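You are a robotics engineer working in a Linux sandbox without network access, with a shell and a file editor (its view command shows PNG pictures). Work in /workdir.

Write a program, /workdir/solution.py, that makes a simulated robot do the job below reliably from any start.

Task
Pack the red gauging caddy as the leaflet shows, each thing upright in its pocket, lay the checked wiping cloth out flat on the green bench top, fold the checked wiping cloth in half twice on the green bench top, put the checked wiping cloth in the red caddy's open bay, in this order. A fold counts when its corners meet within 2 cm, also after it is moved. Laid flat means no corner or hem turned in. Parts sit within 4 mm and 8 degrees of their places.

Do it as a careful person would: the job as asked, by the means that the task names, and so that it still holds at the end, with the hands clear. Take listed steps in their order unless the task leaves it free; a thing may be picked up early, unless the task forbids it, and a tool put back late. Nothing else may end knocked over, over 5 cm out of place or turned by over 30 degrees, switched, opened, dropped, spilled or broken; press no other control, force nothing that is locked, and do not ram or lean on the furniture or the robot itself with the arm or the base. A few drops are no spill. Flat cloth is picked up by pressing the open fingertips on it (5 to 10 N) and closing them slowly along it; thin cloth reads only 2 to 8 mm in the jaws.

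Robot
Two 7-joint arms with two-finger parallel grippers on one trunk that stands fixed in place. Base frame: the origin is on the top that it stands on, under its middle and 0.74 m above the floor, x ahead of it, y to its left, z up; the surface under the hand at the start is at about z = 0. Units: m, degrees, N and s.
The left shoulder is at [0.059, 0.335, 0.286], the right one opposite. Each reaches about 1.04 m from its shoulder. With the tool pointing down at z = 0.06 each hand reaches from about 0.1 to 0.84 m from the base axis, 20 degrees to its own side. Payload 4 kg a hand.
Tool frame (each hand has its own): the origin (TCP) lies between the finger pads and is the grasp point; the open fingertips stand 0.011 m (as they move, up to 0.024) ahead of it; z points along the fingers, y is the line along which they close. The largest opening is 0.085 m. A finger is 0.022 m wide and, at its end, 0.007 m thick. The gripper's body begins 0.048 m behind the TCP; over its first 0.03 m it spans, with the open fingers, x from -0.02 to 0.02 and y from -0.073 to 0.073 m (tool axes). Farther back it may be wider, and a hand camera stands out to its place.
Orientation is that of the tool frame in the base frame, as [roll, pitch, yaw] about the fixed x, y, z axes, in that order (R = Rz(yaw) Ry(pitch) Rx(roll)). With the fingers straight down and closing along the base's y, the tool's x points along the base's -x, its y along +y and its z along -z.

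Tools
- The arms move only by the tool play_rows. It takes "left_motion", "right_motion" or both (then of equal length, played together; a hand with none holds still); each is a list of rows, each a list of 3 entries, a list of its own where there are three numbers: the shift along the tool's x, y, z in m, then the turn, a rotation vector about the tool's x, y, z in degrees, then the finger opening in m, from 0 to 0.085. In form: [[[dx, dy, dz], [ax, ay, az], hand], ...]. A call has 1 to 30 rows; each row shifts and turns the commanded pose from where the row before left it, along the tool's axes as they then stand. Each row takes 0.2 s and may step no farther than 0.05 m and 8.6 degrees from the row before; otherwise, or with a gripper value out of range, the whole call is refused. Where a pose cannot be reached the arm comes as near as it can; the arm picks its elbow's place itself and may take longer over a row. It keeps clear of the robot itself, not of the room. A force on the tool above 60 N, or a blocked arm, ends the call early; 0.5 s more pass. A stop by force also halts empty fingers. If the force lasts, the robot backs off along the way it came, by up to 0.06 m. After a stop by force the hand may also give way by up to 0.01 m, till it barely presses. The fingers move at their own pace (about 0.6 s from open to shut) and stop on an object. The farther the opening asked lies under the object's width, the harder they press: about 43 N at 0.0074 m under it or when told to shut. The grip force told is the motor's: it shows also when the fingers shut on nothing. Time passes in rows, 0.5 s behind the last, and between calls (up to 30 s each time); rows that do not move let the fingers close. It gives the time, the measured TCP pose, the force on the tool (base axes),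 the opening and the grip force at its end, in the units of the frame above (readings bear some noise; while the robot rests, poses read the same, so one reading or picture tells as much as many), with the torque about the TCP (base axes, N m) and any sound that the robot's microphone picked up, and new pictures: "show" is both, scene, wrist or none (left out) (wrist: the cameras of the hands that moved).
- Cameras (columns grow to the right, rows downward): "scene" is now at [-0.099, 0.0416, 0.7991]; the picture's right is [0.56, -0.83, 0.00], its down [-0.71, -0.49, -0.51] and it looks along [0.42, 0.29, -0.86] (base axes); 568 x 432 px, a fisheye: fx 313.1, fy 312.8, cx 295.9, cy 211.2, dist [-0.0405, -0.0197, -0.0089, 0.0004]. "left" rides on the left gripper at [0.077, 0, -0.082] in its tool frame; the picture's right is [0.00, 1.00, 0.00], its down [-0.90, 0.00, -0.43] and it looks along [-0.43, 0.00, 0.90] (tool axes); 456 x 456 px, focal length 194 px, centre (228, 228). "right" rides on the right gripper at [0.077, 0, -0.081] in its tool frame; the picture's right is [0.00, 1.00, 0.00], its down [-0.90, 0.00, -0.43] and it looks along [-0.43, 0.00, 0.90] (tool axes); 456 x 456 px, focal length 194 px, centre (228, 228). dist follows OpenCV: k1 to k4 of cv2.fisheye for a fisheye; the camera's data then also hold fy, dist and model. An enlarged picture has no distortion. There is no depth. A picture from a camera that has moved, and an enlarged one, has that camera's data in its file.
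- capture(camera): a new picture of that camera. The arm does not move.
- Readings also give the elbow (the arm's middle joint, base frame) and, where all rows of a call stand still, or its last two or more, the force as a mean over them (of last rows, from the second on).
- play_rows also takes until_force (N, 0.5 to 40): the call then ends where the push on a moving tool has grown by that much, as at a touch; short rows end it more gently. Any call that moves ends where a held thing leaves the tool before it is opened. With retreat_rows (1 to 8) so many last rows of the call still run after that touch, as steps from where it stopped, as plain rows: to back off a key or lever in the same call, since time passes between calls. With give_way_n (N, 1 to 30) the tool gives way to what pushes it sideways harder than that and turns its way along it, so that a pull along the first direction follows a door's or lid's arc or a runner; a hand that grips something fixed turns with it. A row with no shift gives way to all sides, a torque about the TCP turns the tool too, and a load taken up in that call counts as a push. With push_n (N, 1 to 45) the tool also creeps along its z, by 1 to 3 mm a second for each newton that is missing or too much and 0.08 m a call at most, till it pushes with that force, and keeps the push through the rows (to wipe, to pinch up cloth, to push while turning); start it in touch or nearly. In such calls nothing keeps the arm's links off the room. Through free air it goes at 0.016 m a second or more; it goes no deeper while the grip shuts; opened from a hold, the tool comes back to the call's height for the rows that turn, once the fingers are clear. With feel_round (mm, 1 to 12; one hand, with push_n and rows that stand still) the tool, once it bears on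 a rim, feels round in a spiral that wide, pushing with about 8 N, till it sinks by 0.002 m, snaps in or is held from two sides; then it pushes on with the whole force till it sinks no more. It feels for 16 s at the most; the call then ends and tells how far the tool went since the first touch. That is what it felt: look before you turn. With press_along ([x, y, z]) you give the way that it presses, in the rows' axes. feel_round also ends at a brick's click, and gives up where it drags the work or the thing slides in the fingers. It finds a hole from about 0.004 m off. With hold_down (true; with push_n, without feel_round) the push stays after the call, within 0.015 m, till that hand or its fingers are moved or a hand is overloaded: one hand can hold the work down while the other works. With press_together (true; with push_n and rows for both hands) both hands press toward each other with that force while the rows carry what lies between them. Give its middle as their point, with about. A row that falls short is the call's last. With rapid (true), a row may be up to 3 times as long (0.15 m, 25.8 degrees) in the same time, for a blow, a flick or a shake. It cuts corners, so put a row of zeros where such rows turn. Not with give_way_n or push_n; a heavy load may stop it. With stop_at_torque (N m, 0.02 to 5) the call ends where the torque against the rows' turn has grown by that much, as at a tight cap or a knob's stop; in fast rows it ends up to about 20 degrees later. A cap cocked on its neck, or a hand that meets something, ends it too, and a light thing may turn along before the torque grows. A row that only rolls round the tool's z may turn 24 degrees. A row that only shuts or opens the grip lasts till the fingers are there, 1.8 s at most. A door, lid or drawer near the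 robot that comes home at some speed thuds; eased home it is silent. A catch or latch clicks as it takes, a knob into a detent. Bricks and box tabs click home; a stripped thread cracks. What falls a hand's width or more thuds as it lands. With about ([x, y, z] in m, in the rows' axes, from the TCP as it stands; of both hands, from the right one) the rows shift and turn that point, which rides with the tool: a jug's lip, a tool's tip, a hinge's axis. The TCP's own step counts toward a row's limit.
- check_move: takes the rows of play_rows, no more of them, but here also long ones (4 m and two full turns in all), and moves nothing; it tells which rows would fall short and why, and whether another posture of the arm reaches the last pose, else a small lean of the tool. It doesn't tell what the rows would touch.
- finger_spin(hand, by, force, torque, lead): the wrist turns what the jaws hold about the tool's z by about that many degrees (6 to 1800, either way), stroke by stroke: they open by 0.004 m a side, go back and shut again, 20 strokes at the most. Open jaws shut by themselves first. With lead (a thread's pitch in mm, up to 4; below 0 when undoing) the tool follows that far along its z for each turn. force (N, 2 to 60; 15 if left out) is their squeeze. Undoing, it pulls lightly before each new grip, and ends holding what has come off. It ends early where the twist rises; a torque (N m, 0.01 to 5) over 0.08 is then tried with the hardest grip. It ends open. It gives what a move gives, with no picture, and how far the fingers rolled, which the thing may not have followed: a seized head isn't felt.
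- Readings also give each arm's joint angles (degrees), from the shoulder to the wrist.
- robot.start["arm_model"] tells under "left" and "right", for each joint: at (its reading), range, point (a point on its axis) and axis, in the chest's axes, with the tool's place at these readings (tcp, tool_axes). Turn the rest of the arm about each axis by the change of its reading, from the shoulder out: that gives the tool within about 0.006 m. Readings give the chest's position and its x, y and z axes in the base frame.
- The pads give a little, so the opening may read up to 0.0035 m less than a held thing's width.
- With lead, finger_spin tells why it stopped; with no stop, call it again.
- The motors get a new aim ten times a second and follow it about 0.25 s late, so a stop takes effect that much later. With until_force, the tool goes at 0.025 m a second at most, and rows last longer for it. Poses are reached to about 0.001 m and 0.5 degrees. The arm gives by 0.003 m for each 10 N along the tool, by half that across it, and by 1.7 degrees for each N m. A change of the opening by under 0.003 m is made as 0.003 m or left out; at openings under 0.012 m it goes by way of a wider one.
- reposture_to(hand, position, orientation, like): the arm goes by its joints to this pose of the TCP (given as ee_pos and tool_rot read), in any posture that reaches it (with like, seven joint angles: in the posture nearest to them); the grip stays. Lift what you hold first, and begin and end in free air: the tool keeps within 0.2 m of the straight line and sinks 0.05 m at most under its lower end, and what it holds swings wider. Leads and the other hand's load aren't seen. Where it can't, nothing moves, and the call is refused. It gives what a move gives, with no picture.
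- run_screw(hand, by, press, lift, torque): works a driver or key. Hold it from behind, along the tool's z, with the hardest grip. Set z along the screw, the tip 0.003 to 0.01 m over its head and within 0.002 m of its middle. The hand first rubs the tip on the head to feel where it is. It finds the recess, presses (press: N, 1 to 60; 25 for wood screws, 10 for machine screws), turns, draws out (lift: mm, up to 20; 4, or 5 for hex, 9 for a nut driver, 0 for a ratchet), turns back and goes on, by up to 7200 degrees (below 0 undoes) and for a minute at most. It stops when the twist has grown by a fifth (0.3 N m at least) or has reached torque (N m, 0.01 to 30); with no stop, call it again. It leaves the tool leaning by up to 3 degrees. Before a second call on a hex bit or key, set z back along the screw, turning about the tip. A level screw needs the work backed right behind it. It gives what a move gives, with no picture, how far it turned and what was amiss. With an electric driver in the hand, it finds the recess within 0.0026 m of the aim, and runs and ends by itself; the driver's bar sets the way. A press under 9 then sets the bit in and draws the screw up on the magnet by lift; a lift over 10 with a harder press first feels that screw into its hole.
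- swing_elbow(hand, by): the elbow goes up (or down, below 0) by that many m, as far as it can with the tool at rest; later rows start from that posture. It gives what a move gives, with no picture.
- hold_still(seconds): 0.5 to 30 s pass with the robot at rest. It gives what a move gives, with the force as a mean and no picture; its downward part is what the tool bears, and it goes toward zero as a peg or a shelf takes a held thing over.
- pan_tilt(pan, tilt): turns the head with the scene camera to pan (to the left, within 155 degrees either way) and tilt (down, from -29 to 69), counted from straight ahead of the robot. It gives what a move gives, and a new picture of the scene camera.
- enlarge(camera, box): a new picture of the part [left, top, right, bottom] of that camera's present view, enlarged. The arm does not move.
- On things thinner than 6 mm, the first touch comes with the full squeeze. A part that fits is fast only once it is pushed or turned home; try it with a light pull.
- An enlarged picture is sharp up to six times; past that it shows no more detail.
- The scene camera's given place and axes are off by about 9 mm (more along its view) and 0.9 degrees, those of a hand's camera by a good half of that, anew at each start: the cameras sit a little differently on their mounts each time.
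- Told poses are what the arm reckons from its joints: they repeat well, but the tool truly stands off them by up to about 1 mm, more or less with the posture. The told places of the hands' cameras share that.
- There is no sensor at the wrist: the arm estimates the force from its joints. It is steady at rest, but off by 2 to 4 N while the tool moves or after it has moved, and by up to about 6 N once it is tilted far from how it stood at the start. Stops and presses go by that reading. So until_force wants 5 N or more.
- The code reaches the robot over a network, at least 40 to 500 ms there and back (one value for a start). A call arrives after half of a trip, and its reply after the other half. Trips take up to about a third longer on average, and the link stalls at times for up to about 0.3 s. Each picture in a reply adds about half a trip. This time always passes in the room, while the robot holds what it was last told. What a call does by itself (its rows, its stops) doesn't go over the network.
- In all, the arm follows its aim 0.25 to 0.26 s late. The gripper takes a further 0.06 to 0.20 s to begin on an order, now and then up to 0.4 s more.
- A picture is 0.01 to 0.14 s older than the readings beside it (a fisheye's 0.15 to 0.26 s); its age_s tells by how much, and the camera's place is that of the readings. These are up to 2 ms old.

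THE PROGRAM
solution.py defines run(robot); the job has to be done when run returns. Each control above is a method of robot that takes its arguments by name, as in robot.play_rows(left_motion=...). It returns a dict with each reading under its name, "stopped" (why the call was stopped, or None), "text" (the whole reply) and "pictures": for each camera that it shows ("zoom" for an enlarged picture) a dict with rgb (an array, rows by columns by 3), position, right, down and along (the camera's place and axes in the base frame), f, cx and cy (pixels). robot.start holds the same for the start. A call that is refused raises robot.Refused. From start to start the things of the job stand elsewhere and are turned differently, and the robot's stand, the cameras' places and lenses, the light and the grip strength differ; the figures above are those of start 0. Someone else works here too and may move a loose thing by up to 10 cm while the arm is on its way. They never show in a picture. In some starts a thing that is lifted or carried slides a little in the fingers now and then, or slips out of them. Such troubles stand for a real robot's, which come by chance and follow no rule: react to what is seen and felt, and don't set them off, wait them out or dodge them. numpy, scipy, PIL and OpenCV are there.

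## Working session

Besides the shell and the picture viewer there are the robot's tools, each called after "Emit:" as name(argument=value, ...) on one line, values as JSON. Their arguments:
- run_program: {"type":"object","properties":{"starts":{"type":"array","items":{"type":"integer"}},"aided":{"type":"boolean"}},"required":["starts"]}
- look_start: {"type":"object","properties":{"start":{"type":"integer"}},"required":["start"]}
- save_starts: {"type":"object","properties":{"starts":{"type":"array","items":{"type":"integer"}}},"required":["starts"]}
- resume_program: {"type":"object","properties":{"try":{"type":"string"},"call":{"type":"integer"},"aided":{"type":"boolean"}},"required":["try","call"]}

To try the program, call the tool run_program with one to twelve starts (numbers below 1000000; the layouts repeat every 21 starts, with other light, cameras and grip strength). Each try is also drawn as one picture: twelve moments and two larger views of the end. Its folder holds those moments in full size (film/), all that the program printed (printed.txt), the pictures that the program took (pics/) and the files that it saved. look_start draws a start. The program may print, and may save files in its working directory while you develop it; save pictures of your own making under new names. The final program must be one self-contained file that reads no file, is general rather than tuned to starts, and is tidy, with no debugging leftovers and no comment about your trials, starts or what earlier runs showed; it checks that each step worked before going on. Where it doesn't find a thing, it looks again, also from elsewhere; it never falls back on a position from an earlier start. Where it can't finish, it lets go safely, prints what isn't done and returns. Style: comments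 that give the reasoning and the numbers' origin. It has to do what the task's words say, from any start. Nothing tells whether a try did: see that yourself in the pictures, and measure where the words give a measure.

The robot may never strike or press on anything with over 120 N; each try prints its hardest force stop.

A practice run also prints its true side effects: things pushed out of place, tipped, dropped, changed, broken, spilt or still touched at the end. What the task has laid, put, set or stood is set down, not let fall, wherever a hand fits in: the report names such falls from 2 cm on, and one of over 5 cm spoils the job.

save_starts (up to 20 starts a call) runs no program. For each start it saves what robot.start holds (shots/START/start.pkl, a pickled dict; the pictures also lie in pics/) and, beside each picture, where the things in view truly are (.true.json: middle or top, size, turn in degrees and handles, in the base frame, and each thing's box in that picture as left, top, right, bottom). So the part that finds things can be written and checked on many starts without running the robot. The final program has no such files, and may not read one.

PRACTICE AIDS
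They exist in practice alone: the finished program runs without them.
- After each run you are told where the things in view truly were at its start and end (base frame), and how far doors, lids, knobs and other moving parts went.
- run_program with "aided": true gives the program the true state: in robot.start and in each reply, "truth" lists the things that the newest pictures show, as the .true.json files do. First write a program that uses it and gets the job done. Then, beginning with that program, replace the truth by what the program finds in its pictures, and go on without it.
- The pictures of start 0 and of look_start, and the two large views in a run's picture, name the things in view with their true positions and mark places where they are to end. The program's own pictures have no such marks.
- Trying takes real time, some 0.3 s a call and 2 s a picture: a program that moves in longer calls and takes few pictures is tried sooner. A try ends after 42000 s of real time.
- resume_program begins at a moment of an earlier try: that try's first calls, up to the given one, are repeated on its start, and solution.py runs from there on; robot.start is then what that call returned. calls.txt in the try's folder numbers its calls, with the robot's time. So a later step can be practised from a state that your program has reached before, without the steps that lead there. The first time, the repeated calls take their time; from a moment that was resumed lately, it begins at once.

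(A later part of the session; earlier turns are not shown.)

```bash
cd /workdir && sed -n 400,800p src/p3.py
```

```text
class Grip:
    """How a thing is taken and put in. The tool leans the same way at both ends,
    about its closing line, so the pads stay upright and so does the thing."""
    hand: str
    tip: float      # height of the fingertips over the thing's foot
    width: float
    slack: float    # room on each side of the thing on the way down
    tilt: float
    taking: float = 0.0
    putting: float = 0.0
    merit: float = 0.0
    shift: float = 0.0  # of the jaws along a fallen thing

    @property
    def opening(self):
        return self.width + 2 * self.slack

    def resembles(self, other):
        return ((self.hand, self.tilt, self.shift) == (other.hand, other.tilt, other.shift)
                and abs(wrap(self.taking - other.taking)) < 40)

    def pose(self, foot, heading):
        """The thing's axis crosses the pads' middle line 0.01 from their tips."""
        rot = attitude(heading, towards(heading) * self.tilt)
        height = self.tip - 0.01 * rot[2, 2] + 0.011 * abs(rot[2, 0])
        return foot + UP * height + rot[:, 2] * (0.01 - fingertip(self.width)), rot

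    def on(self, thing):
        """The pose in which the thing is taken."""
        return self.pose(thing.place.world([self.shift, 0, 0]), self.taking)

    def approach(self, thing, heading):
        """The TCP's places for the last look, just over the thing, and at the grip."""
        point, rot = self.pose(thing.place.world([self.shift, 0, 0]), heading)
        over = point + UP * (thing.kind.height + 0.01 - self.tip)
        back = (max(0.125, thing.kind.height + 0.045) - self.tip) / rot[2, 2]
        return [point + rot[:, 2] * back, over, point], rot

    def loaded_balls(self, thing):
        """The hand's balls with those of the thing that it holds."""
        point, rot = self.on(thing)
        load = (thing.place.world(thing.kind.body) - point) @ rot
        return np.vstack([hand_balls(self.width), np.column_stack([load, np.zeros(len(load))])])


class Packer(Worker):
    """Puts the things into their pockets, in the leaflet's order."""

    def seat(self, step):
        """Where the foot of that step's thing belongs."""
        return self.room.caddy.world(flat(POCKETS[step][1]) + UP * POCKET_FLOOR)

    def rate(self, grip, headings, stations, balls, **options):
        """The clearance at each heading, or -1 where the arm cannot follow."""
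        ways = [stations(heading) for heading in headings]
        rots = np.array([rot for _, rot in ways])
        gaps = np.min([self.room.clearance(points, rots, balls, **options)
                       for points in zip(*[points for points, _ in ways])], 0)
        fine = [all(in_reach(grip.hand, point, rot) and 30 < wrist_turn(grip.hand, point, heading) < 330
                    for point in points) for (points, rot), heading in zip(ways, headings)]
        return np.where(fine, gaps, -1.0)

    def taking_gaps(self, thing, grip, headings):
        return self.rate(grip, headings, lambda heading: grip.approach(thing, heading),
                         hand_balls(grip.opening), but=thing, low=thing.kind.fallen)

    def grips(self, thing, step):
        """The ways to move a thing to its pocket. Clearance counts up to 0.012;
        beyond that an upright hand, a free arm and short moves decide."""
        kind, seat, found = thing.kind, self.seat(step), []
        for hand, (rank, (tip, width)), tilt in itertools.product(HANDS, enumerate(kind.grips), TILTS):
            grip = Grip(hand, tip, width, 0.004, tilt)
            takes = puts = np.arange(0.0, 360.0, 15.0)
            if not kind.round:
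                square = np.array([90, 270] if width < SLOT_LENGTH / 2 else [0, 180])
                takes, puts = thing.place.yaw + square, self.room.caddy.yaw + square

            def lowering(heading):
                point, rot = grip.pose(seat, heading)
                return [point + UP * CARRY_HEIGHT, point], rot

            # The fingertips end just over the block by design, so it is left out.
            put = self.rate(grip, puts, lowering, hand_balls(grip.opening), but=thing, caddy=False)
            turns = [np.array([wrist_turn(hand, at, heading) for heading in headings])
                     for at, headings in ((thing.place.at, takes), (seat, puts))]
            cost = (0.002 * rank + 0.0001 * abs(tilt) + 0.002 * self.is_parked(hand) + 0.1 * crowding(hand, thing.place.at)
                    + 0.00001 * (abs(turns[0][:, None] - turns[1][None]) + abs(turns[0][:, None] - 180)))
            for slack in (0.007, 0.004) if put.max() > 0 else ():
                gaps = np.minimum(self.taking_gaps(thing, Grip(hand, tip, width, slack, tilt), takes)[:, None], put)
                merit = np.where(gaps > 0.001, np.minimum(gaps, 0.012) + slack / 2 - cost, -1)
                for _ in range(2):
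                    i, j = np.unravel_index(merit.argmax(), merit.shape)
                    if merit[i, j] > -1:
                        found.append(Grip(hand, tip, width, slack, tilt, takes[i], puts[j], merit[i, j]))
                    merit[abs(wrap(takes - takes[i])) < 50] = -1
        return found

    def carrying(self, thing, grip, start, goal):
        """The way from a pose to where the held thing hangs over its goal."""
        over = (goal[0] + UP * CARRY_HEIGHT, goal[1])
        return self.room.route(grip.hand, start, over, grip.loaded_balls(thing), but=thing)

    def arm_agrees(self, thing, grip, goal):
        """Whether the robot confirms the whole move, with 0.012 to spare toward its trunk."""
        rig = self.rig
        points, rot = grip.approach(thing, grip.taking)
        lifted = points[-1] + UP * CARRY_HEIGHT
        way = self.room.route(grip.hand, rig.pose(grip.hand), (points[0], rot), hand_balls(OPEN))[::2]
        way += [(point, rot, None) for point in points + [lifted + unit(flat(POLE_AXIS - lifted)) * 0.012]]
        way += self.carrying(thing, grip, (lifted, rot), goal)[::2]
        return rig.can_follow(grip.hand, way + [(*goal, None)])

    def make_room_for(self, hand):
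        self.park(OTHER[hand])
        if self.rig.is_twisted(hand):
            self.park(hand)

    def plan(self, step, failed):
        """The thing and the best grip for a step, unlike those that have failed."""
        options = [(thing, grip) for thing in self.room.things
                   if thing.kind is POCKETS[step][0] and not thing.packed for grip in self.grips(thing, step)]
        options.sort(key=lambda option: -option[1].merit)
        refused = list(failed)
        for hand in dict.fromkeys(grip.hand for _, grip in options):
            self.make_room_for(hand)
            for thing, grip in options:
                if grip.hand == hand and not any(map(grip.resembles, refused)):
                    if self.arm_agrees(thing, grip, grip.pose(self.seat(step), grip.putting)):
                        return thing, grip
                    refused.append(grip)
        return None, None

    def confirm(self, thing, grip):
        """Look down from the hand: update the things around, and measure this one."""
        rig = self.rig
        wide = rig.look(grip.hand)
        view = TopView(wide, thing.place.at, 0.22, 0.001)
        self.observe(view, 0.8)
        if thing in self.room.things:
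            close = rig.look_closely(grip.hand, wide, thing.place.world(rings((0.04, 0), (0.03, thing.kind.height))))
            middle = view.points(view.cells(thing.place.at + UP * thing.kind.height * 0.7))
            for place, share in self.spot(TopView(close, middle, 0.11, 0.0004), thing.kind):
                if share > 0.68 and length(place.at - thing.place.at) < 0.02:
                    thing.place = place
                    if not thing.kind.round:
                        grip.taking += wrap(4 * (place.yaw - grip.taking)) / 4
                    return True
        return False

    def holds(self, grip):
        """The pads give by up to 0.0035; empty jaws would close by the whole squeeze."""
        return -0.005 < self.rig.width(grip.hand) - grip.width < 0.005

    def take(self, thing, grip):
        rig, hand = self.rig, grip.hand
        (_, over, point), rot = grip.approach(thing, grip.taking)
        rig.move(hand, [(over + UP * 0.01, rot, grip.opening), (over, rot, None), (over, rot, None)])
        rig.move(hand, [(point, rot, None)], step=0.02, until_force=6.0)
        if rig.is_at(hand, point, 0.004):
            rig.jaws(hand, [grip.width + 0.003, grip.width - SQUEEZE, grip.width - SQUEEZE])
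            if self.holds(grip):
                rig.move(hand, [(point + UP * 0.03, rot, None), (point + UP * CARRY_HEIGHT, rot, None)], step=0.025)
                return True
            rig.jaws(hand, [grip.opening] * 3)
        rig.rise(hand, over[2] + 0.03)
        return False

    def carry(self, thing, grip, goal):
        """Bring the held thing over its goal. A slide in the fingers may stop the
        move as a slip does; the jaws' width tells which it was."""
        rig, hand = self.rig, grip.hand
        for _ in range(3):
            if not self.holds(grip):
                return False
            way = self.carrying(thing, grip, rig.pose(hand), goal)
            if LEFT_THE_TOOL not in (rig.move(hand, way, step=0.04) or ""):
                return self.holds(grip) and rig.is_at(hand, way[-1][0], 0.01) and rig.is_turned(hand, goal[1])
        return False

    def see_caddy(self, hand, span):
        """Measure the caddy's place anew from where the hand is; False if it is not there."""
        rig, room = self.rig, self.room
        around = room.caddy.world(BLOCK_MIDDLE + patch((-0.1, 0.1), (-0.08, 0.08), 0, 2))
        filled = sum(thing.packed for thing in room.things)
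        caddy, agreeing = locate_caddy(rig.look_closely(hand, rig.look(hand), around), room.caddy, filled, span)
        # One picture is good to about 0.0015, so a smaller shift is no news.
        if agreeing > 0.25 and length(caddy.world(BLOCK_MIDDLE) - room.caddy.world(BLOCK_MIDDLE)) > 0.002:
            room.move_caddy(caddy)
        return agreeing > 0.25

    def find_again(self, doubtful=None):
        """After a mishap: the caddy and every loose thing, afresh."""
        room = self.room
        for hand in HANDS:
            self.park(hand)
        room.things = [thing for thing in room.things if thing is not doubtful]
        caddy = find_caddy(TopView(self.rig.look("scene"), room.caddy.at, 0.4, 0.0025))
        if caddy and length(caddy.world(BLOCK_MIDDLE) - room.caddy.world(BLOCK_MIDDLE)) > 0.015:
            room.move_caddy(caddy)
            self.travel("left", *self.viewpoint("left", caddy.world(BLOCK_MIDDLE), 0.27), OPEN)
            self.see_caddy("left", 0.03)
        self.survey()

    def put_in(self, grip, step):
        """Lower the thing until it bears. The pockets have under 0.0005 of play, so
        where it lands on the rim the hand feels for the hole."""
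        rig, hand = self.rig, grip.hand
        point, rot = grip.pose(self.seat(step), grip.putting)
        depth = BLOCK_TOP - POCKET_FLOOR

        def is_in():
            return rig.pose(hand)[0][2] - point[2] < depth / 2

        rig.move(hand, [(point + UP * (depth + 0.02), rot, None)], step=0.025)
        rig.move(hand, [(point - UP * 0.005, rot, None)], step=0.02, until_force=6.0)
        for spiral in (4, 8):
            if not is_in() and self.holds(grip):
                rig.jaws(hand, [rig.asked[hand]] * 3, push_n=12, feel_round=spiral,
                         press_along=(rot.T @ -UP).tolist())
        return is_in()

    def let_go(self, grip, kind):
        rig, hand = self.rig, grip.hand
        rig.jaws(hand, [grip.width + 0.008] * 3)
        point, rot = rig.pose(hand)
        clear = point + UP * (kind.height - grip.tip + 0.015)
        rig.move(hand, [(clear, rot, None), (clear + UP * 0.05, rot, OPEN)], step=0.025)

    def set_down(self, thing, grip, goal):
        """Set a thing that is still held down at a pose, or else where it was taken,
        and free the hand. A first touch in mid-air is the force reading's drift."""
        rig, hand = self.rig, grip.hand
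        for pose in (goal, grip.on(thing)):
            level = pose[0][2]
            if self.holds(grip):
                rig.rise(hand, level + CARRY_HEIGHT)
            if self.carry(thing, grip, pose):
                break
        for _ in range(2):
            point = rig.pose(hand)[0]
            if self.holds(grip) and point[2] > level + 0.005:
                rig.move(hand, [(flat(point) + UP * (level - 0.005), None, None)], step=0.02, until_force=6.0)
        self.let_go(grip, thing.kind.upright)

    def is_seated(self, hand, step):
        """Whether the step's thing shows at its pocket's place, sunk to the floor."""
        rig, kind, seat = self.rig, POCKETS[step][0], self.seat(step)
        close = rig.look_closely(hand, rig.look(hand), seat + rings((0.04, 0.03), (0.03, kind.height)))
        return any(share > 0.55 and length(place.at - seat) < 0.008 for place, share
                   in sightings(TopView(close, seat, 0.13, 0.0005, BLOCK_TOP), kind, POCKET_FLOOR, BLOCK_TOP))

    def move_thing(self, thing, grip, step, insist):
        """From over the measured thing to its pocket. False where it must be tried anew."""
        if not self.take(thing, grip):
            return False
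        if not (self.carry(thing, grip, grip.pose(self.seat(step), grip.putting))
                and (self.see_caddy(grip.hand, 0.015) or insist) and self.put_in(grip, step)):
            self.set_down(thing, grip, grip.on(thing))
            return False
        self.let_go(grip, thing.kind)
        thing.place, thing.packed = Place(self.seat(step), self.room.caddy.yaw), True
        for turn in (180, 100, 260):
            if self.is_seated(grip.hand, step):
                return True
            self.travel(grip.hand, *self.viewpoint(grip.hand, thing.place.at, 0.3, turn), OPEN)
        # The hand has felt it go in, so it counts as packed unless it turns up elsewhere.
        self.find_again(thing)
        lost = thing.kind in self.missing()
        self.room.things += [thing] * lost
        return lost

    def pickups(self, thing):
        """The grips on a fallen thing that have room, best first, each with whether a
        quarter turn of the hand then stands it up. For that the hand must lean
        toward the thing's top; the others serve to lay it where there is room."""
        (tip, across), size, found = thing.kind.grips[0], thing.kind.upright.height, []
        holds = [(turn, across, shift * size) for turn in (0, 180) for shift in (0, -0.25, 0.2)]
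        if size < OPEN - 0.016:
            holds += [(turn, size, -0.05 * size) for turn in (90, 270)]
        for hand, (turn, width, shift), tilt in itertools.product(HANDS, holds, TILTS + (52, -52)):
            rights = shift == 0 and tilt * towards(turn)[0] > 0
            for slack in (0.008, 0.004):
                grip = Grip(hand, tip, width, slack, tilt, thing.place.yaw + turn, shift=shift)
                gap = self.taking_gaps(thing, grip, [grip.taking])[0]
                if gap > 0.001:
                    grip.merit = (min(gap, 0.012) + slack / 2 - 0.1 * crowding(hand, thing.place.at)
                                  + (0.015 if rights else -0.0001 * abs(tilt) - 0.1 * abs(shift)))
                    found.append((grip, rights))
                    break
        return sorted(found, key=lambda option: -option[0].merit)

    def free_spots(self, near):
        """Places on the bare bench top with their merit: room all round, and a short way."""
        for hand in HANDS:
            self.park(hand)
        view = TopView(self.rig.look("scene"), near, 0.5, 0.004)
        room_round = ndimage.distance_transform_edt(view.closed(view.bench(), 0.008))[::10, ::10] * view.cell
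        spots = [(spot, min(free, 0.09) - 0.1 * length(spot - near))
                 for spot, free in zip(view.grid[::10, ::10].reshape(-1, 3), room_round.ravel())
                 if free > 0.04 and min(length(flat(spot - base)) for base in (POLE_AXIS, *SHOULDER.values())) > 0.17]
        return sorted(spots, key=lambda spot: -spot[1])[:60]

    def landings(self, thing, grip, rights, spots):
        """Up to three poses, each with its spot, that leave a fallen thing standing,
        or lying so that it can be stood up next."""
        kind, hand, found = thing.kind, grip.hand, []
        start = grip.on(thing)
        point, rot = thing.place.local(start[0]), yawed(-thing.place.yaw) @ start[1]
        if rights:
            point, rot = (point - kind.foot) @ kind.turn, kind.turn.T @ rot
        for (spot, merit), yaw in itertools.product(spots, range(0, 360, 30)):
            at, turned = spot + yawed(yaw) @ point, yawed(yaw) @ rot
            twist = abs(wrist_turn(hand, at, heading_and_lean(turned)[0]) - 180)
            if twist < (100 if rights else 140) and all(in_reach(hand, at + UP * up, turned) for up in (0, CARRY_HEIGHT)):
                found.append((merit - 0.0002 * twist - 0.5 * crowding(hand, at), (at, turned), Place(spot, yaw)))
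        balls, following = grip.loaded_balls(thing), Grip(hand, *kind.grips[0], 0.008, -15)

        def has_room(goal, place):
            if self.room.clearance([goal[0]], goal[1][None], np.vstack([balls, hand_balls(OPEN)]), low=True, but=thing) < 0.008:
                return False
            if not rights and self.taking_gaps(Thing(kind, place), following, [place.yaw + 180]) < 0.008:
                return False
            way = self.carrying(thing, grip, (start[0] + UP * CARRY_HEIGHT, start[1]), goal)
            points, rots = (np.array([station[part] for station in way]) for part in (0, 1))
            # With the hand nearly level, the elbow swings out sideways by 0.16 more than the wrist.
            from_wall = (points[-1] - rots[-1][:, 2] * WRIST_TO_TCP) @ self.room.bench.v - self.room.bench.wall
            return from_wall > 0.16 * rights and self.room.clearance(points, rots, balls, but=thing).min() > 0.002

        found.sort(key=lambda landing: -landing[0])
        return itertools.islice(((goal, place.at) for _, goal, place in found[:120:2] if has_room(goal, place)), 3)

    def stand_up(self, thing, failed):
        """Stand a fallen thing on a free spot, or lay it there if that is all that the
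        room round it allows. False where it was not found there afterwards."""
        spots = self.free_spots(thing.place.at)
        options = ((grip, goal, spot, rights) for grip, rights in self.pickups(thing)[:30]
                   if not any(map(grip.resembles, failed)) for goal, spot in self.landings(thing, grip, rights, spots))
        grip, goal, spot, rights = next((option for option in options if self.arm_agrees(thing, *option[:2])), [None] * 4)
        if grip is None:
            raise GiveUp("the fallen %s cannot be reached" % thing.kind.name)
        (lookout, _, _), rot = grip.approach(thing, grip.taking)
        taken = self.travel(grip.hand, lookout, rot, OPEN) and self.take(thing, grip)
        if taken:
            self.set_down(thing, grip, goal)
            if rights and thing.kind.upright is THERMOMETER:
                self.thermometer_spot = spot
        else:
            failed.append(grip)
        self.park(grip.hand)
        self.room.things.remove(thing)
        return taken and self.examine(thing.kind.upright, spot)

    def pack_step(self, step):
        kind, failed, failed_fallen, mishaps = POCKETS[step][0], [], [], 0
        for _ in range(12):
            thing, grip = self.plan(step, failed)
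            if thing is None:
                failed = []
                fallen = [thing for thing in self.room.things if thing.kind in FALLEN[kind]]
                if not (fallen and self.stand_up(fallen[0], failed_fallen)):
                    self.find_again()
                continue
            (lookout, _, _), rot = grip.approach(thing, grip.taking)
            self.travel(grip.hand, lookout, rot, OPEN)
            planned = thing.place.at
            if not self.confirm(thing, grip):
                # If it has been moved but is still in view, it is known anew by now.
                if thing in self.room.things:
                    failed.append(grip)
                    self.find_again(thing)
            elif length(thing.place.at - planned) < 0.015:
                if (self.taking_gaps(thing, grip, [grip.taking])[0] < 0.001
                        or not self.arm_agrees(thing, grip, grip.pose(self.seat(step), grip.putting))):
                    failed.append(grip)
                elif self.move_thing(thing, grip, step, insist=mishaps > 0):
                    return
                else:
                    mishaps += 1
                    failed += [grip] * (mishaps > 1)
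                    self.find_again(thing)
        raise GiveUp("the %s is not in its pocket" % kind.name)

    def pack(self):
        self.survey(first=True)
        for step in range(len(POCKETS)):
            self.pack_step(step)
```

```bash
cd /workdir && cat src/p4.py src/p5.py
```

```text
# ---------------------------------------------------------------- seeing the cloth

# The cloth is a square with eight checks to a side. Of two opposite hems one runs
# along the outer edge of a blue stripe, whose middle lies STRIPE from it.
SIDE, CHECK, STRIPE = 0.316, 0.0395, 0.0065
CORNERS = np.array([[1, 1, 0], [-1, 1, 0], [-1, -1, 0], [1, -1, 0]])
# Its outline when flat, folded once and folded twice.
SHEET, STRIP, PACKET = (SIDE, SIDE), (SIDE, 0.163), (0.163, 0.163)


def mirrored(vectors, along):
    """Level vectors mirrored about a direction."""
    normal = left_of(along)
    return vectors - 2 * np.multiply.outer(vectors @ normal, normal)


def match_checks(view, guess, points, sides, face=1):
    """Where a part of the cloth lies, by its checks, and how well they agree (up to 1).
    The points count from a corner or a hem's middle; face is -1 for the back."""
    wave = np.cos(2 * np.pi * (points[:, :2] + sides * STRIPE) / CHECK).sum(1)

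    def score(place):
        warm = view.read(view.warm, place.world(points * [1, face, 1]))
        return -np.corrcoef(wave, warm)[0, 1] if warm.std() > 0 else 0.0

    # A wider search could lock on to the next check.
    shifts = np.arange(-0.012, 0.013, 0.006)
    starts = [guess.moved(change) for change in itertools.product(shifts, shifts, (-6, 0, 6))]
    return climb(score, max(starts, key=score), 0.003, 0.0003)


@dataclass
class Flap:
    """A corner that is turned in: where its tip lies and where it belongs, and at
    both places the directions of its longer and its shorter hem."""
    tip: np.ndarray
    hems: np.ndarray
    home: np.ndarray
    home_hems: np.ndarray

    @property
    def reach(self):
        return length(self.home - self.tip)


class ClothView(TopView):
    """A view of the cloth from above. Its outline is traced only where it borders
    on the bench top: the floor and the leaflet are too like it in colour."""

    def __init__(self, picture, centre, room, half=0.3, cell=0.001):
        super().__init__(picture, centre, half, cell, height=0.003)
        self.bench_top = room.bench
        box = block(CADDY_SIZE) + 0.003 * np.sign(block(CADDY_SIZE))
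        hidden = self.silhouette(room.caddy.world(box)) | self.grown(self.silhouette(room.leaflet.world(LEAFLET)), 0.02)
        for side in (-1, 1):
            finger = block((0.03, 0.036, 0.05)) + [0, side * 0.056, -0.035] - CAMERA_AT
            hidden |= self.silhouette(self.eye + finger @ picture.carrier.T)
        # Where a bright picture clips the bench's green, its red is still under the cloth's.
        # So it is on the thin rims of the blue checks, whose blue clips first.
        red, green, blue = np.moveaxis(cv2.GaussianBlur(self.rgb, (0, 0), 1.0), -1, 0)
        lit = self.seen & (self.warm < 0.15) & (self.light > -1.3)
        self.top = lit & np.where(green > 249, red < 248, (self.green > 0.065) & (blue < 250))
        self.top &= (green <= 249) | self.opened(self.top, 0.006)
        plain = lit & ~self.top & ~hidden
        plain &= self.grid @ room.bench.v < room.bench.edge - 0.003
        self.blue = -self.warm
        self.mask = np.zeros_like(plain)
        # The cloth is the patch with stripes, which make its blueness vary.
        for blob in self.blobs(self.opened(self.closed(plain, 0.003), 0.008), 0.004):
            inside = cv2.fillPoly(np.zeros(plain.shape, np.uint8), [blob.astype(np.int32)], 1) > 0
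            if self.blue[inside].std() > 0.04:
                self.mask = ndimage.binary_fill_holes(self.closed(plain & self.grown(inside, 0.008), 0.014))
                break
        self.area = self.mask.sum() * cell ** 2
        self.outline = flat(self.grid[self.mask & self.grown(self.top & ~self.mask, 2 * cell)])
        self.middle = flat(self.grid[self.mask].mean(0)) if self.area else None

    def bench_edge(self):
        """Where the green ends toward the free edge, in this view, or None."""
        bench, steps = self.bench_top, np.arange(-0.03, 0.03, self.cell)
        middle = self.grid.mean((0, 1)) @ bench.u
        lines = np.array([bench.at(middle + u, bench.edge) + np.outer(steps, bench.v)
                          for u in np.arange(-0.2, 0.2, 0.005)])
        green = self.read(self.top, lines)
        clean = (self.read(self.seen, lines).min(1) > 0.5) & (green[:, :8].min(1) > 0.5) & (green[:, -8:].max(1) < 0.5)
        return bench.edge + steps[0] + np.median(green[clean].sum(1) - 0.5) * self.cell if clean.sum() > 10 else None

    def beyond(self, place, size):
        """How far each point of the outline lies outside a rectangle."""
        return (abs(place.local(self.outline))[:, :2] - np.array(size) / 2).max(1)

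    def rectangle(self, size, yaws):
        """The rectangle that holds the whole outline and has most of it on its sides."""
        def score(place):
            out = self.beyond(place, size)
            return np.mean(1 / (1 + (out / 0.003) ** 2) - np.clip(out - 0.003, 0, 0.03) * 100)

        starts = []
        for yaw in yaws:
            local = (self.outline @ yawed(yaw))[:, :2]
            ends = np.array([local.min(0) + np.array(size) / 2, local.max(0) - np.array(size) / 2])
            starts += [Place(yawed(yaw) @ [x, y, 0], yaw) for x in ends[:, 0] for y in ends[:, 1]]
        return climb(score, max(starts, key=score), 0.004, 0.0005)[0]

    def sheet(self):
        """Where the cloth would lie if it were flat. Wrinkles draw it together, so
        the square is centred on it where it nearly spans the square."""
        place = self.rectangle(SHEET, self.bench_top.yaw + np.arange(-25, 65, 3))
        low, high = np.percentile(place.local(self.outline), (0.3, 99.7), axis=0)
        return Place(place.world(np.where(high - low > SIDE - 0.04, (low + high) / 2, 0)), place.yaw)

    def shortfalls(self, place, size):
        """How far the cloth stays from each corner of a rectangle, less what the
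        corner juts over the bench's edge."""
        cloth, corners = flat(self.grid[self.mask]), place.world(CORNERS * [*size, 0] / 2)
        jutting = np.maximum(corners @ self.bench_top.v - self.bench_top.edge + 0.003, 0)
        return np.array([np.linalg.norm(cloth - corner, axis=1).min() for corner in corners]) - jutting

    def fills(self, place, size):
        """Whether the cloth has this rectangle's shape, to within the 0.02 that a fold allows."""
        return self.shortfalls(place, size).max() < 0.022 and np.percentile(self.beyond(place, size), 98) < 0.012

    def blue_sides(self, sheet):
        """For the sheet's x and y, 1 if the hem on the plus side is the blue one, else -1."""
        local, sides = sheet.local(self.outline), []
        depths = 0.002 + np.arange(20) * CHECK / 20
        for axis in np.eye(3)[:2]:
            on_hem = abs(local @ axis) > SIDE / 2 - 0.015
            inward = -np.outer(np.sign(local[on_hem] @ axis), depths)
            blue = self.read(self.blue, sheet.world(local[on_hem, None] + inward[..., None] * axis))
            sides.append(1 if (blue * np.sin(2 * np.pi * inward / CHECK)).sum() < 0 else -1)
        return np.array(sides)

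    def flaps(self, sheet):
        """The corners that are turned in. Each lies mirrored about the crease that
        cuts it off the sheet's square, and its own checks then tell exactly where."""
        sides, found = self.blue_sides(sheet), []
        ends = flat(cv2.approxPolyDP(hull(self.outline[:, :2] * 1000), 6, True)[:, 0]) / 1000
        edges = np.linspace(ends, np.roll(ends, 1, 0), 12)[1:-1]
        for corner in CORNERS[self.shortfalls(sheet, SHEET) > 0.022]:
            home = sheet.world(corner * SIDE / 2)
            crease = edges[:, np.linalg.norm(edges - home, axis=2).min(0).argmin()]
            on, along = crease[0], unit(crease[-1] - crease[0])
            outward = left_of(along) * np.sign((home - on) @ left_of(along))
            tip = Place(on + mirrored(home - on, along) + UP * 0.006, bearing(mirrored(towards(sheet.yaw), along)))
            points = patch((0.004, 0.1), (0.004, 0.1), 0, 24) * -corner
            points = points[(Place(home, sheet.yaw).world(points) - on) @ outward > 0.015]
            if len(points) > 60:
                better, agreement = match_checks(self, tip, points, sides, -1)
                tip = better if agreement > 0.5 else tip
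            hems = np.array(sorted(np.diag(-corner)[:2], key=lambda hem: abs(yawed(sheet.yaw) @ hem @ outward)))
            found.append(Flap(flat(tip.at), (hems * [1, -1, 1]) @ yawed(tip.yaw).T, home, hems @ yawed(sheet.yaw).T))
        return sorted(found, key=lambda flap: -flap.reach)


# ---------------------------------------------------------------- laying the cloth flat

def fingers_at(point, rot, opening=0.0):
    """The TCP that puts the fingertips at a point, their lower edge at its height.
    They are 0.022 wide."""
    return point - rot[:, 2] * fingertip(opening) + UP * 0.011 * abs(rot[2, 0])


def heading_across(point, line, wish=180):
    """The left hand's heading with the jaws closing along a line; of the two,
    the one whose last joint stands nearer to `wish`."""
    return min((bearing(line) - 90, bearing(line) + 90), key=lambda h: abs(wrist_turn("left", point, h) - wish))


ONE_RIDGE = (0.0012, 0.0045)  # what the jaws read on one pinched-up layer


class Spreader(Worker):
    """Finds the cloth and lays it flat, with the left hand: the right one reaches
    only the cloth's nearest hem."""

    def spot_at(self, beyond, inside, height=0.0):
        """A point that far beyond the caddy and that far inside the bench's free edge."""
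        bench = self.room.bench
        return bench.at(self.room.caddy.at @ bench.u + CADDY_SIZE[0] / 2 + beyond, bench.edge - inside, height)

    def look_down(self, centre, turn=0):
        """A view from 0.4 above. The picture's short way lies along the bench, and
        its free part's middle is 0.043 beside the camera's aim."""
        rig, heading = self.rig, self.room.bench.yaw + 195 + turn
        turn = wrist_turn("left", centre, heading)
        self.travel("left", *self.viewpoint("left", centre + towards(heading) * 0.043, 0.4, turn), OPEN)
        return ClothView(rig.look_closely("left", rig.look("left"), centre + rings((0.24, 0))), centre, self.room)

    def see_cloth(self, centre):
        """A view with the cloth in its middle. Where it is not near the expected
        place, the hand turns, and then searches the bench's free side."""
        places = [centre, centre] + [self.spot_at(beyond, 0.2) for beyond in (0.2, 0.4, -0.45)]
        for centre, turn in zip(places, (0, -40, 0, 0, 0)):
            view = self.look_down(centre, turn)
            if view.area and length(view.middle - centre) > 0.05:
                view = self.look_down(view.middle)
            if len(view.outline) > 200:
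                self.room.bench.note_edge(view.bench_edge())
                return view
        raise GiveUp("the cloth was not found")

    def land(self, hand, point, rot, opening):
        """Set the open fingertips down on the cloth until they bear with 5 N."""
        if not self.travel(hand, fingers_at(flat(point) + UP * 0.05, rot, opening), rot, opening):
            raise GiveUp("the cloth is out of the %s hand's reach" % hand)
        self.rig.move(hand, [(fingers_at(flat(point) + UP * 0.009, rot, opening), rot, None)])
        self.rig.move(hand, [(fingers_at(flat(point) - UP * 0.006, rot, opening), rot, None)], until_force=5.0)

    def pinch(self, hand, point, rot, opening):
        """Press the fingertips on the cloth and shut them slowly; gives what they read."""
        self.land(hand, point, rot, opening)
        self.rig.jaws(hand, [opening, *np.arange(opening, 0.011, -0.009), 0], push_n=6,
                      press_along=(rot.T @ -UP).tolist())
        return self.rig.width(hand)

    def unpinch(self, hand):
        """Cloth clings to jaws that open by less than 0.035."""
        self.rig.jaws(hand, [0.04] * 3)
        self.rig.move(hand, [(self.rig.pose(hand)[0] + UP * 0.05, None, None)], step=0.015)

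    def slide(self, point, line, legs, opening=OPEN):
        """Press both fingertips on the cloth, along a line, and take it through
        legs of a place and a turn. It clings to the pads more than to the bench."""
        heading = heading_across(point, line, 180 - legs[-1][1] / 2)
        self.land("left", point, attitude(heading), opening)
        height = self.rig.pose("left")[0][2]
        self.rig.move("left", [(flat(place) + UP * height, attitude(heading + turn), None) for place, turn in legs],
                      step=0.01, turn=5, push_n=7)
        self.rig.rise("left", height + 0.055)

    def smooth(self, point, outward):
        """One fingertip pins the cloth while the other wipes outward as the jaws open."""
        rig = self.rig
        rot = attitude(heading_across(point, outward, wrist_turn("left", point, heading_and_lean(rig.pose("left")[1])[0])))
        self.land("left", point + outward * 0.006, rot, 0.012)
        level = rig.pose("left")[0][2] - fingertip(0.012)
        way = [(flat(point) + outward * opening / 2 + UP * (level + fingertip(opening)), rot, opening)
               for opening in np.linspace(0.012, 0.07, 9)[1:]]
        rig.move("left", way + way[-1:], push_n=5)
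        rig.rise("left", way[-1][0][2] + 0.04)

    def turn_back(self, flap, attempt):
        """Pinch a large flap up by its tip and lay it back where it belongs. So near
        the tip, with one finger just off its long hem, the layer under it stays."""
        rig = self.rig
        along, across, opening = ((0.012, 0.014, 0.032), (0.012, 0.012, 0.03), (0.014, 0.016, 0.036))[attempt % 3]
        (long, short), (home_long, home_short) = flap.hems, flap.home_hems
        point = flap.tip + long * along + short * across
        turn = wrap(bearing(home_long) - bearing(long))
        heading = heading_across(point, short, 180 - turn / 2)
        self.pinch("left", point, attitude(heading), opening)
        rig.move("left", [(point + UP * 0.06 + unit(flap.home - flap.tip) * 0.012 + long * 0.005, None, None)], step=0.02)
        if not ONE_RIDGE[0] < rig.width("left") < ONE_RIDGE[1]:
            rig.move("left", [(point + UP * 0.03, None, None)], step=0.02)
            return self.unpinch("left")
        # A low arc, with the long hem a little slack, that ends 0.03 too far across
        # it: a taut or upright hem would stay turned in as a narrow strip.
        goal = flap.home + home_long * (along + 0.006) + home_short * (across + opening / 2 - 0.03)
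        way = []
        for share in np.linspace(0.2, 1, 9):
            gone = (1 - np.cos(np.pi * share)) / 2
            height = 0.325 * length(flap.home - point) * abs(np.sin(np.pi * share)) ** 0.8 + 0.002 + 0.006 * gone
            rot = attitude(heading + turn * share)
            way.append((fingers_at(point + (goal - point) * gone + UP * height, rot), rot, None))
        rig.move("left", way, step=0.02)
        self.unpinch("left")
        self.smooth(goal + home_short * 0.04, -home_short)

    def brush_out(self, flap, attempt):
        """Brush a small flap open with the shut fingers, which pass just over the flat
        cloth, from on the flap; or else lower, and from behind its tip."""
        outward = unit(flap.home - flap.tip)
        start, height = flap.tip - outward * 0.015, 0.0055
        if attempt == 0:
            start, height = flap.tip + unit(flap.hems.sum(0)) * 0.02 + outward * max(0, flap.reach / 2 - 0.065), 0.008
        rot = attitude(heading_across(start, outward))
        begin, end = (fingers_at(point + UP * height, rot) for point in (start, flap.home + outward * 0.012))
        self.travel("left", begin + UP * 0.04, rot, 0.0)
        self.rig.move("left", [(begin, rot, None)])
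        self.rig.move("left", [(end, rot, None), (end + UP * 0.04, rot, None)], step=0.015)

    def spread(self):
        """Open the turned-in corners, the largest first, at a spot with room all round."""
        spot, yaw = self.spot_at(0.234, 0.19), self.room.bench.yaw + 22
        centre, pinched, brushed, pointed = spot, 0, 0, None
        for _ in range(12):
            view = self.see_cloth(centre)
            sheet = view.sheet()
            flaps, centre = view.flaps(sheet), sheet.at
            if not flaps:
                break
            large = flaps[0].reach > 0.19
            if length(sheet.at - spot) > (0.02 if large else 0.07) or large and abs(yaw - sheet.yaw) > 6:
                # The fingers press along the diagonal without flaps. The cloth lags in a turn.
                lag = np.clip(0.4 * (yaw - sheet.yaw), -6, 6)
                line = left_of(unit(flaps[0].home - sheet.at))
                self.slide(sheet.at, line, [(spot, (yaw - sheet.yaw + lag) * large)])
                centre = spot
            elif large:
                self.turn_back(flaps[0], pinched)
                pinched, pointed = pinched + 1, flaps[0].home + flaps[0].home_hems[0] * SIDE
            else:
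                self.brush_out(flaps[0], brushed)
                brushed += 1
        else:
            raise GiveUp("the cloth does not lie flat")
        if pointed is not None:
            # The crease has left wrinkles at its pointed end; a short tow draws them out.
            corner = min(sheet.world(CORNERS * SIDE / 2), key=lambda corner: length(corner - pointed))
            outward = unit(corner - sheet.at)
            self.slide(corner - outward * 0.056, left_of(outward), [(corner - outward * 0.031, 0)], 0.04)
            view = self.see_cloth(sheet.at)
        return view
```

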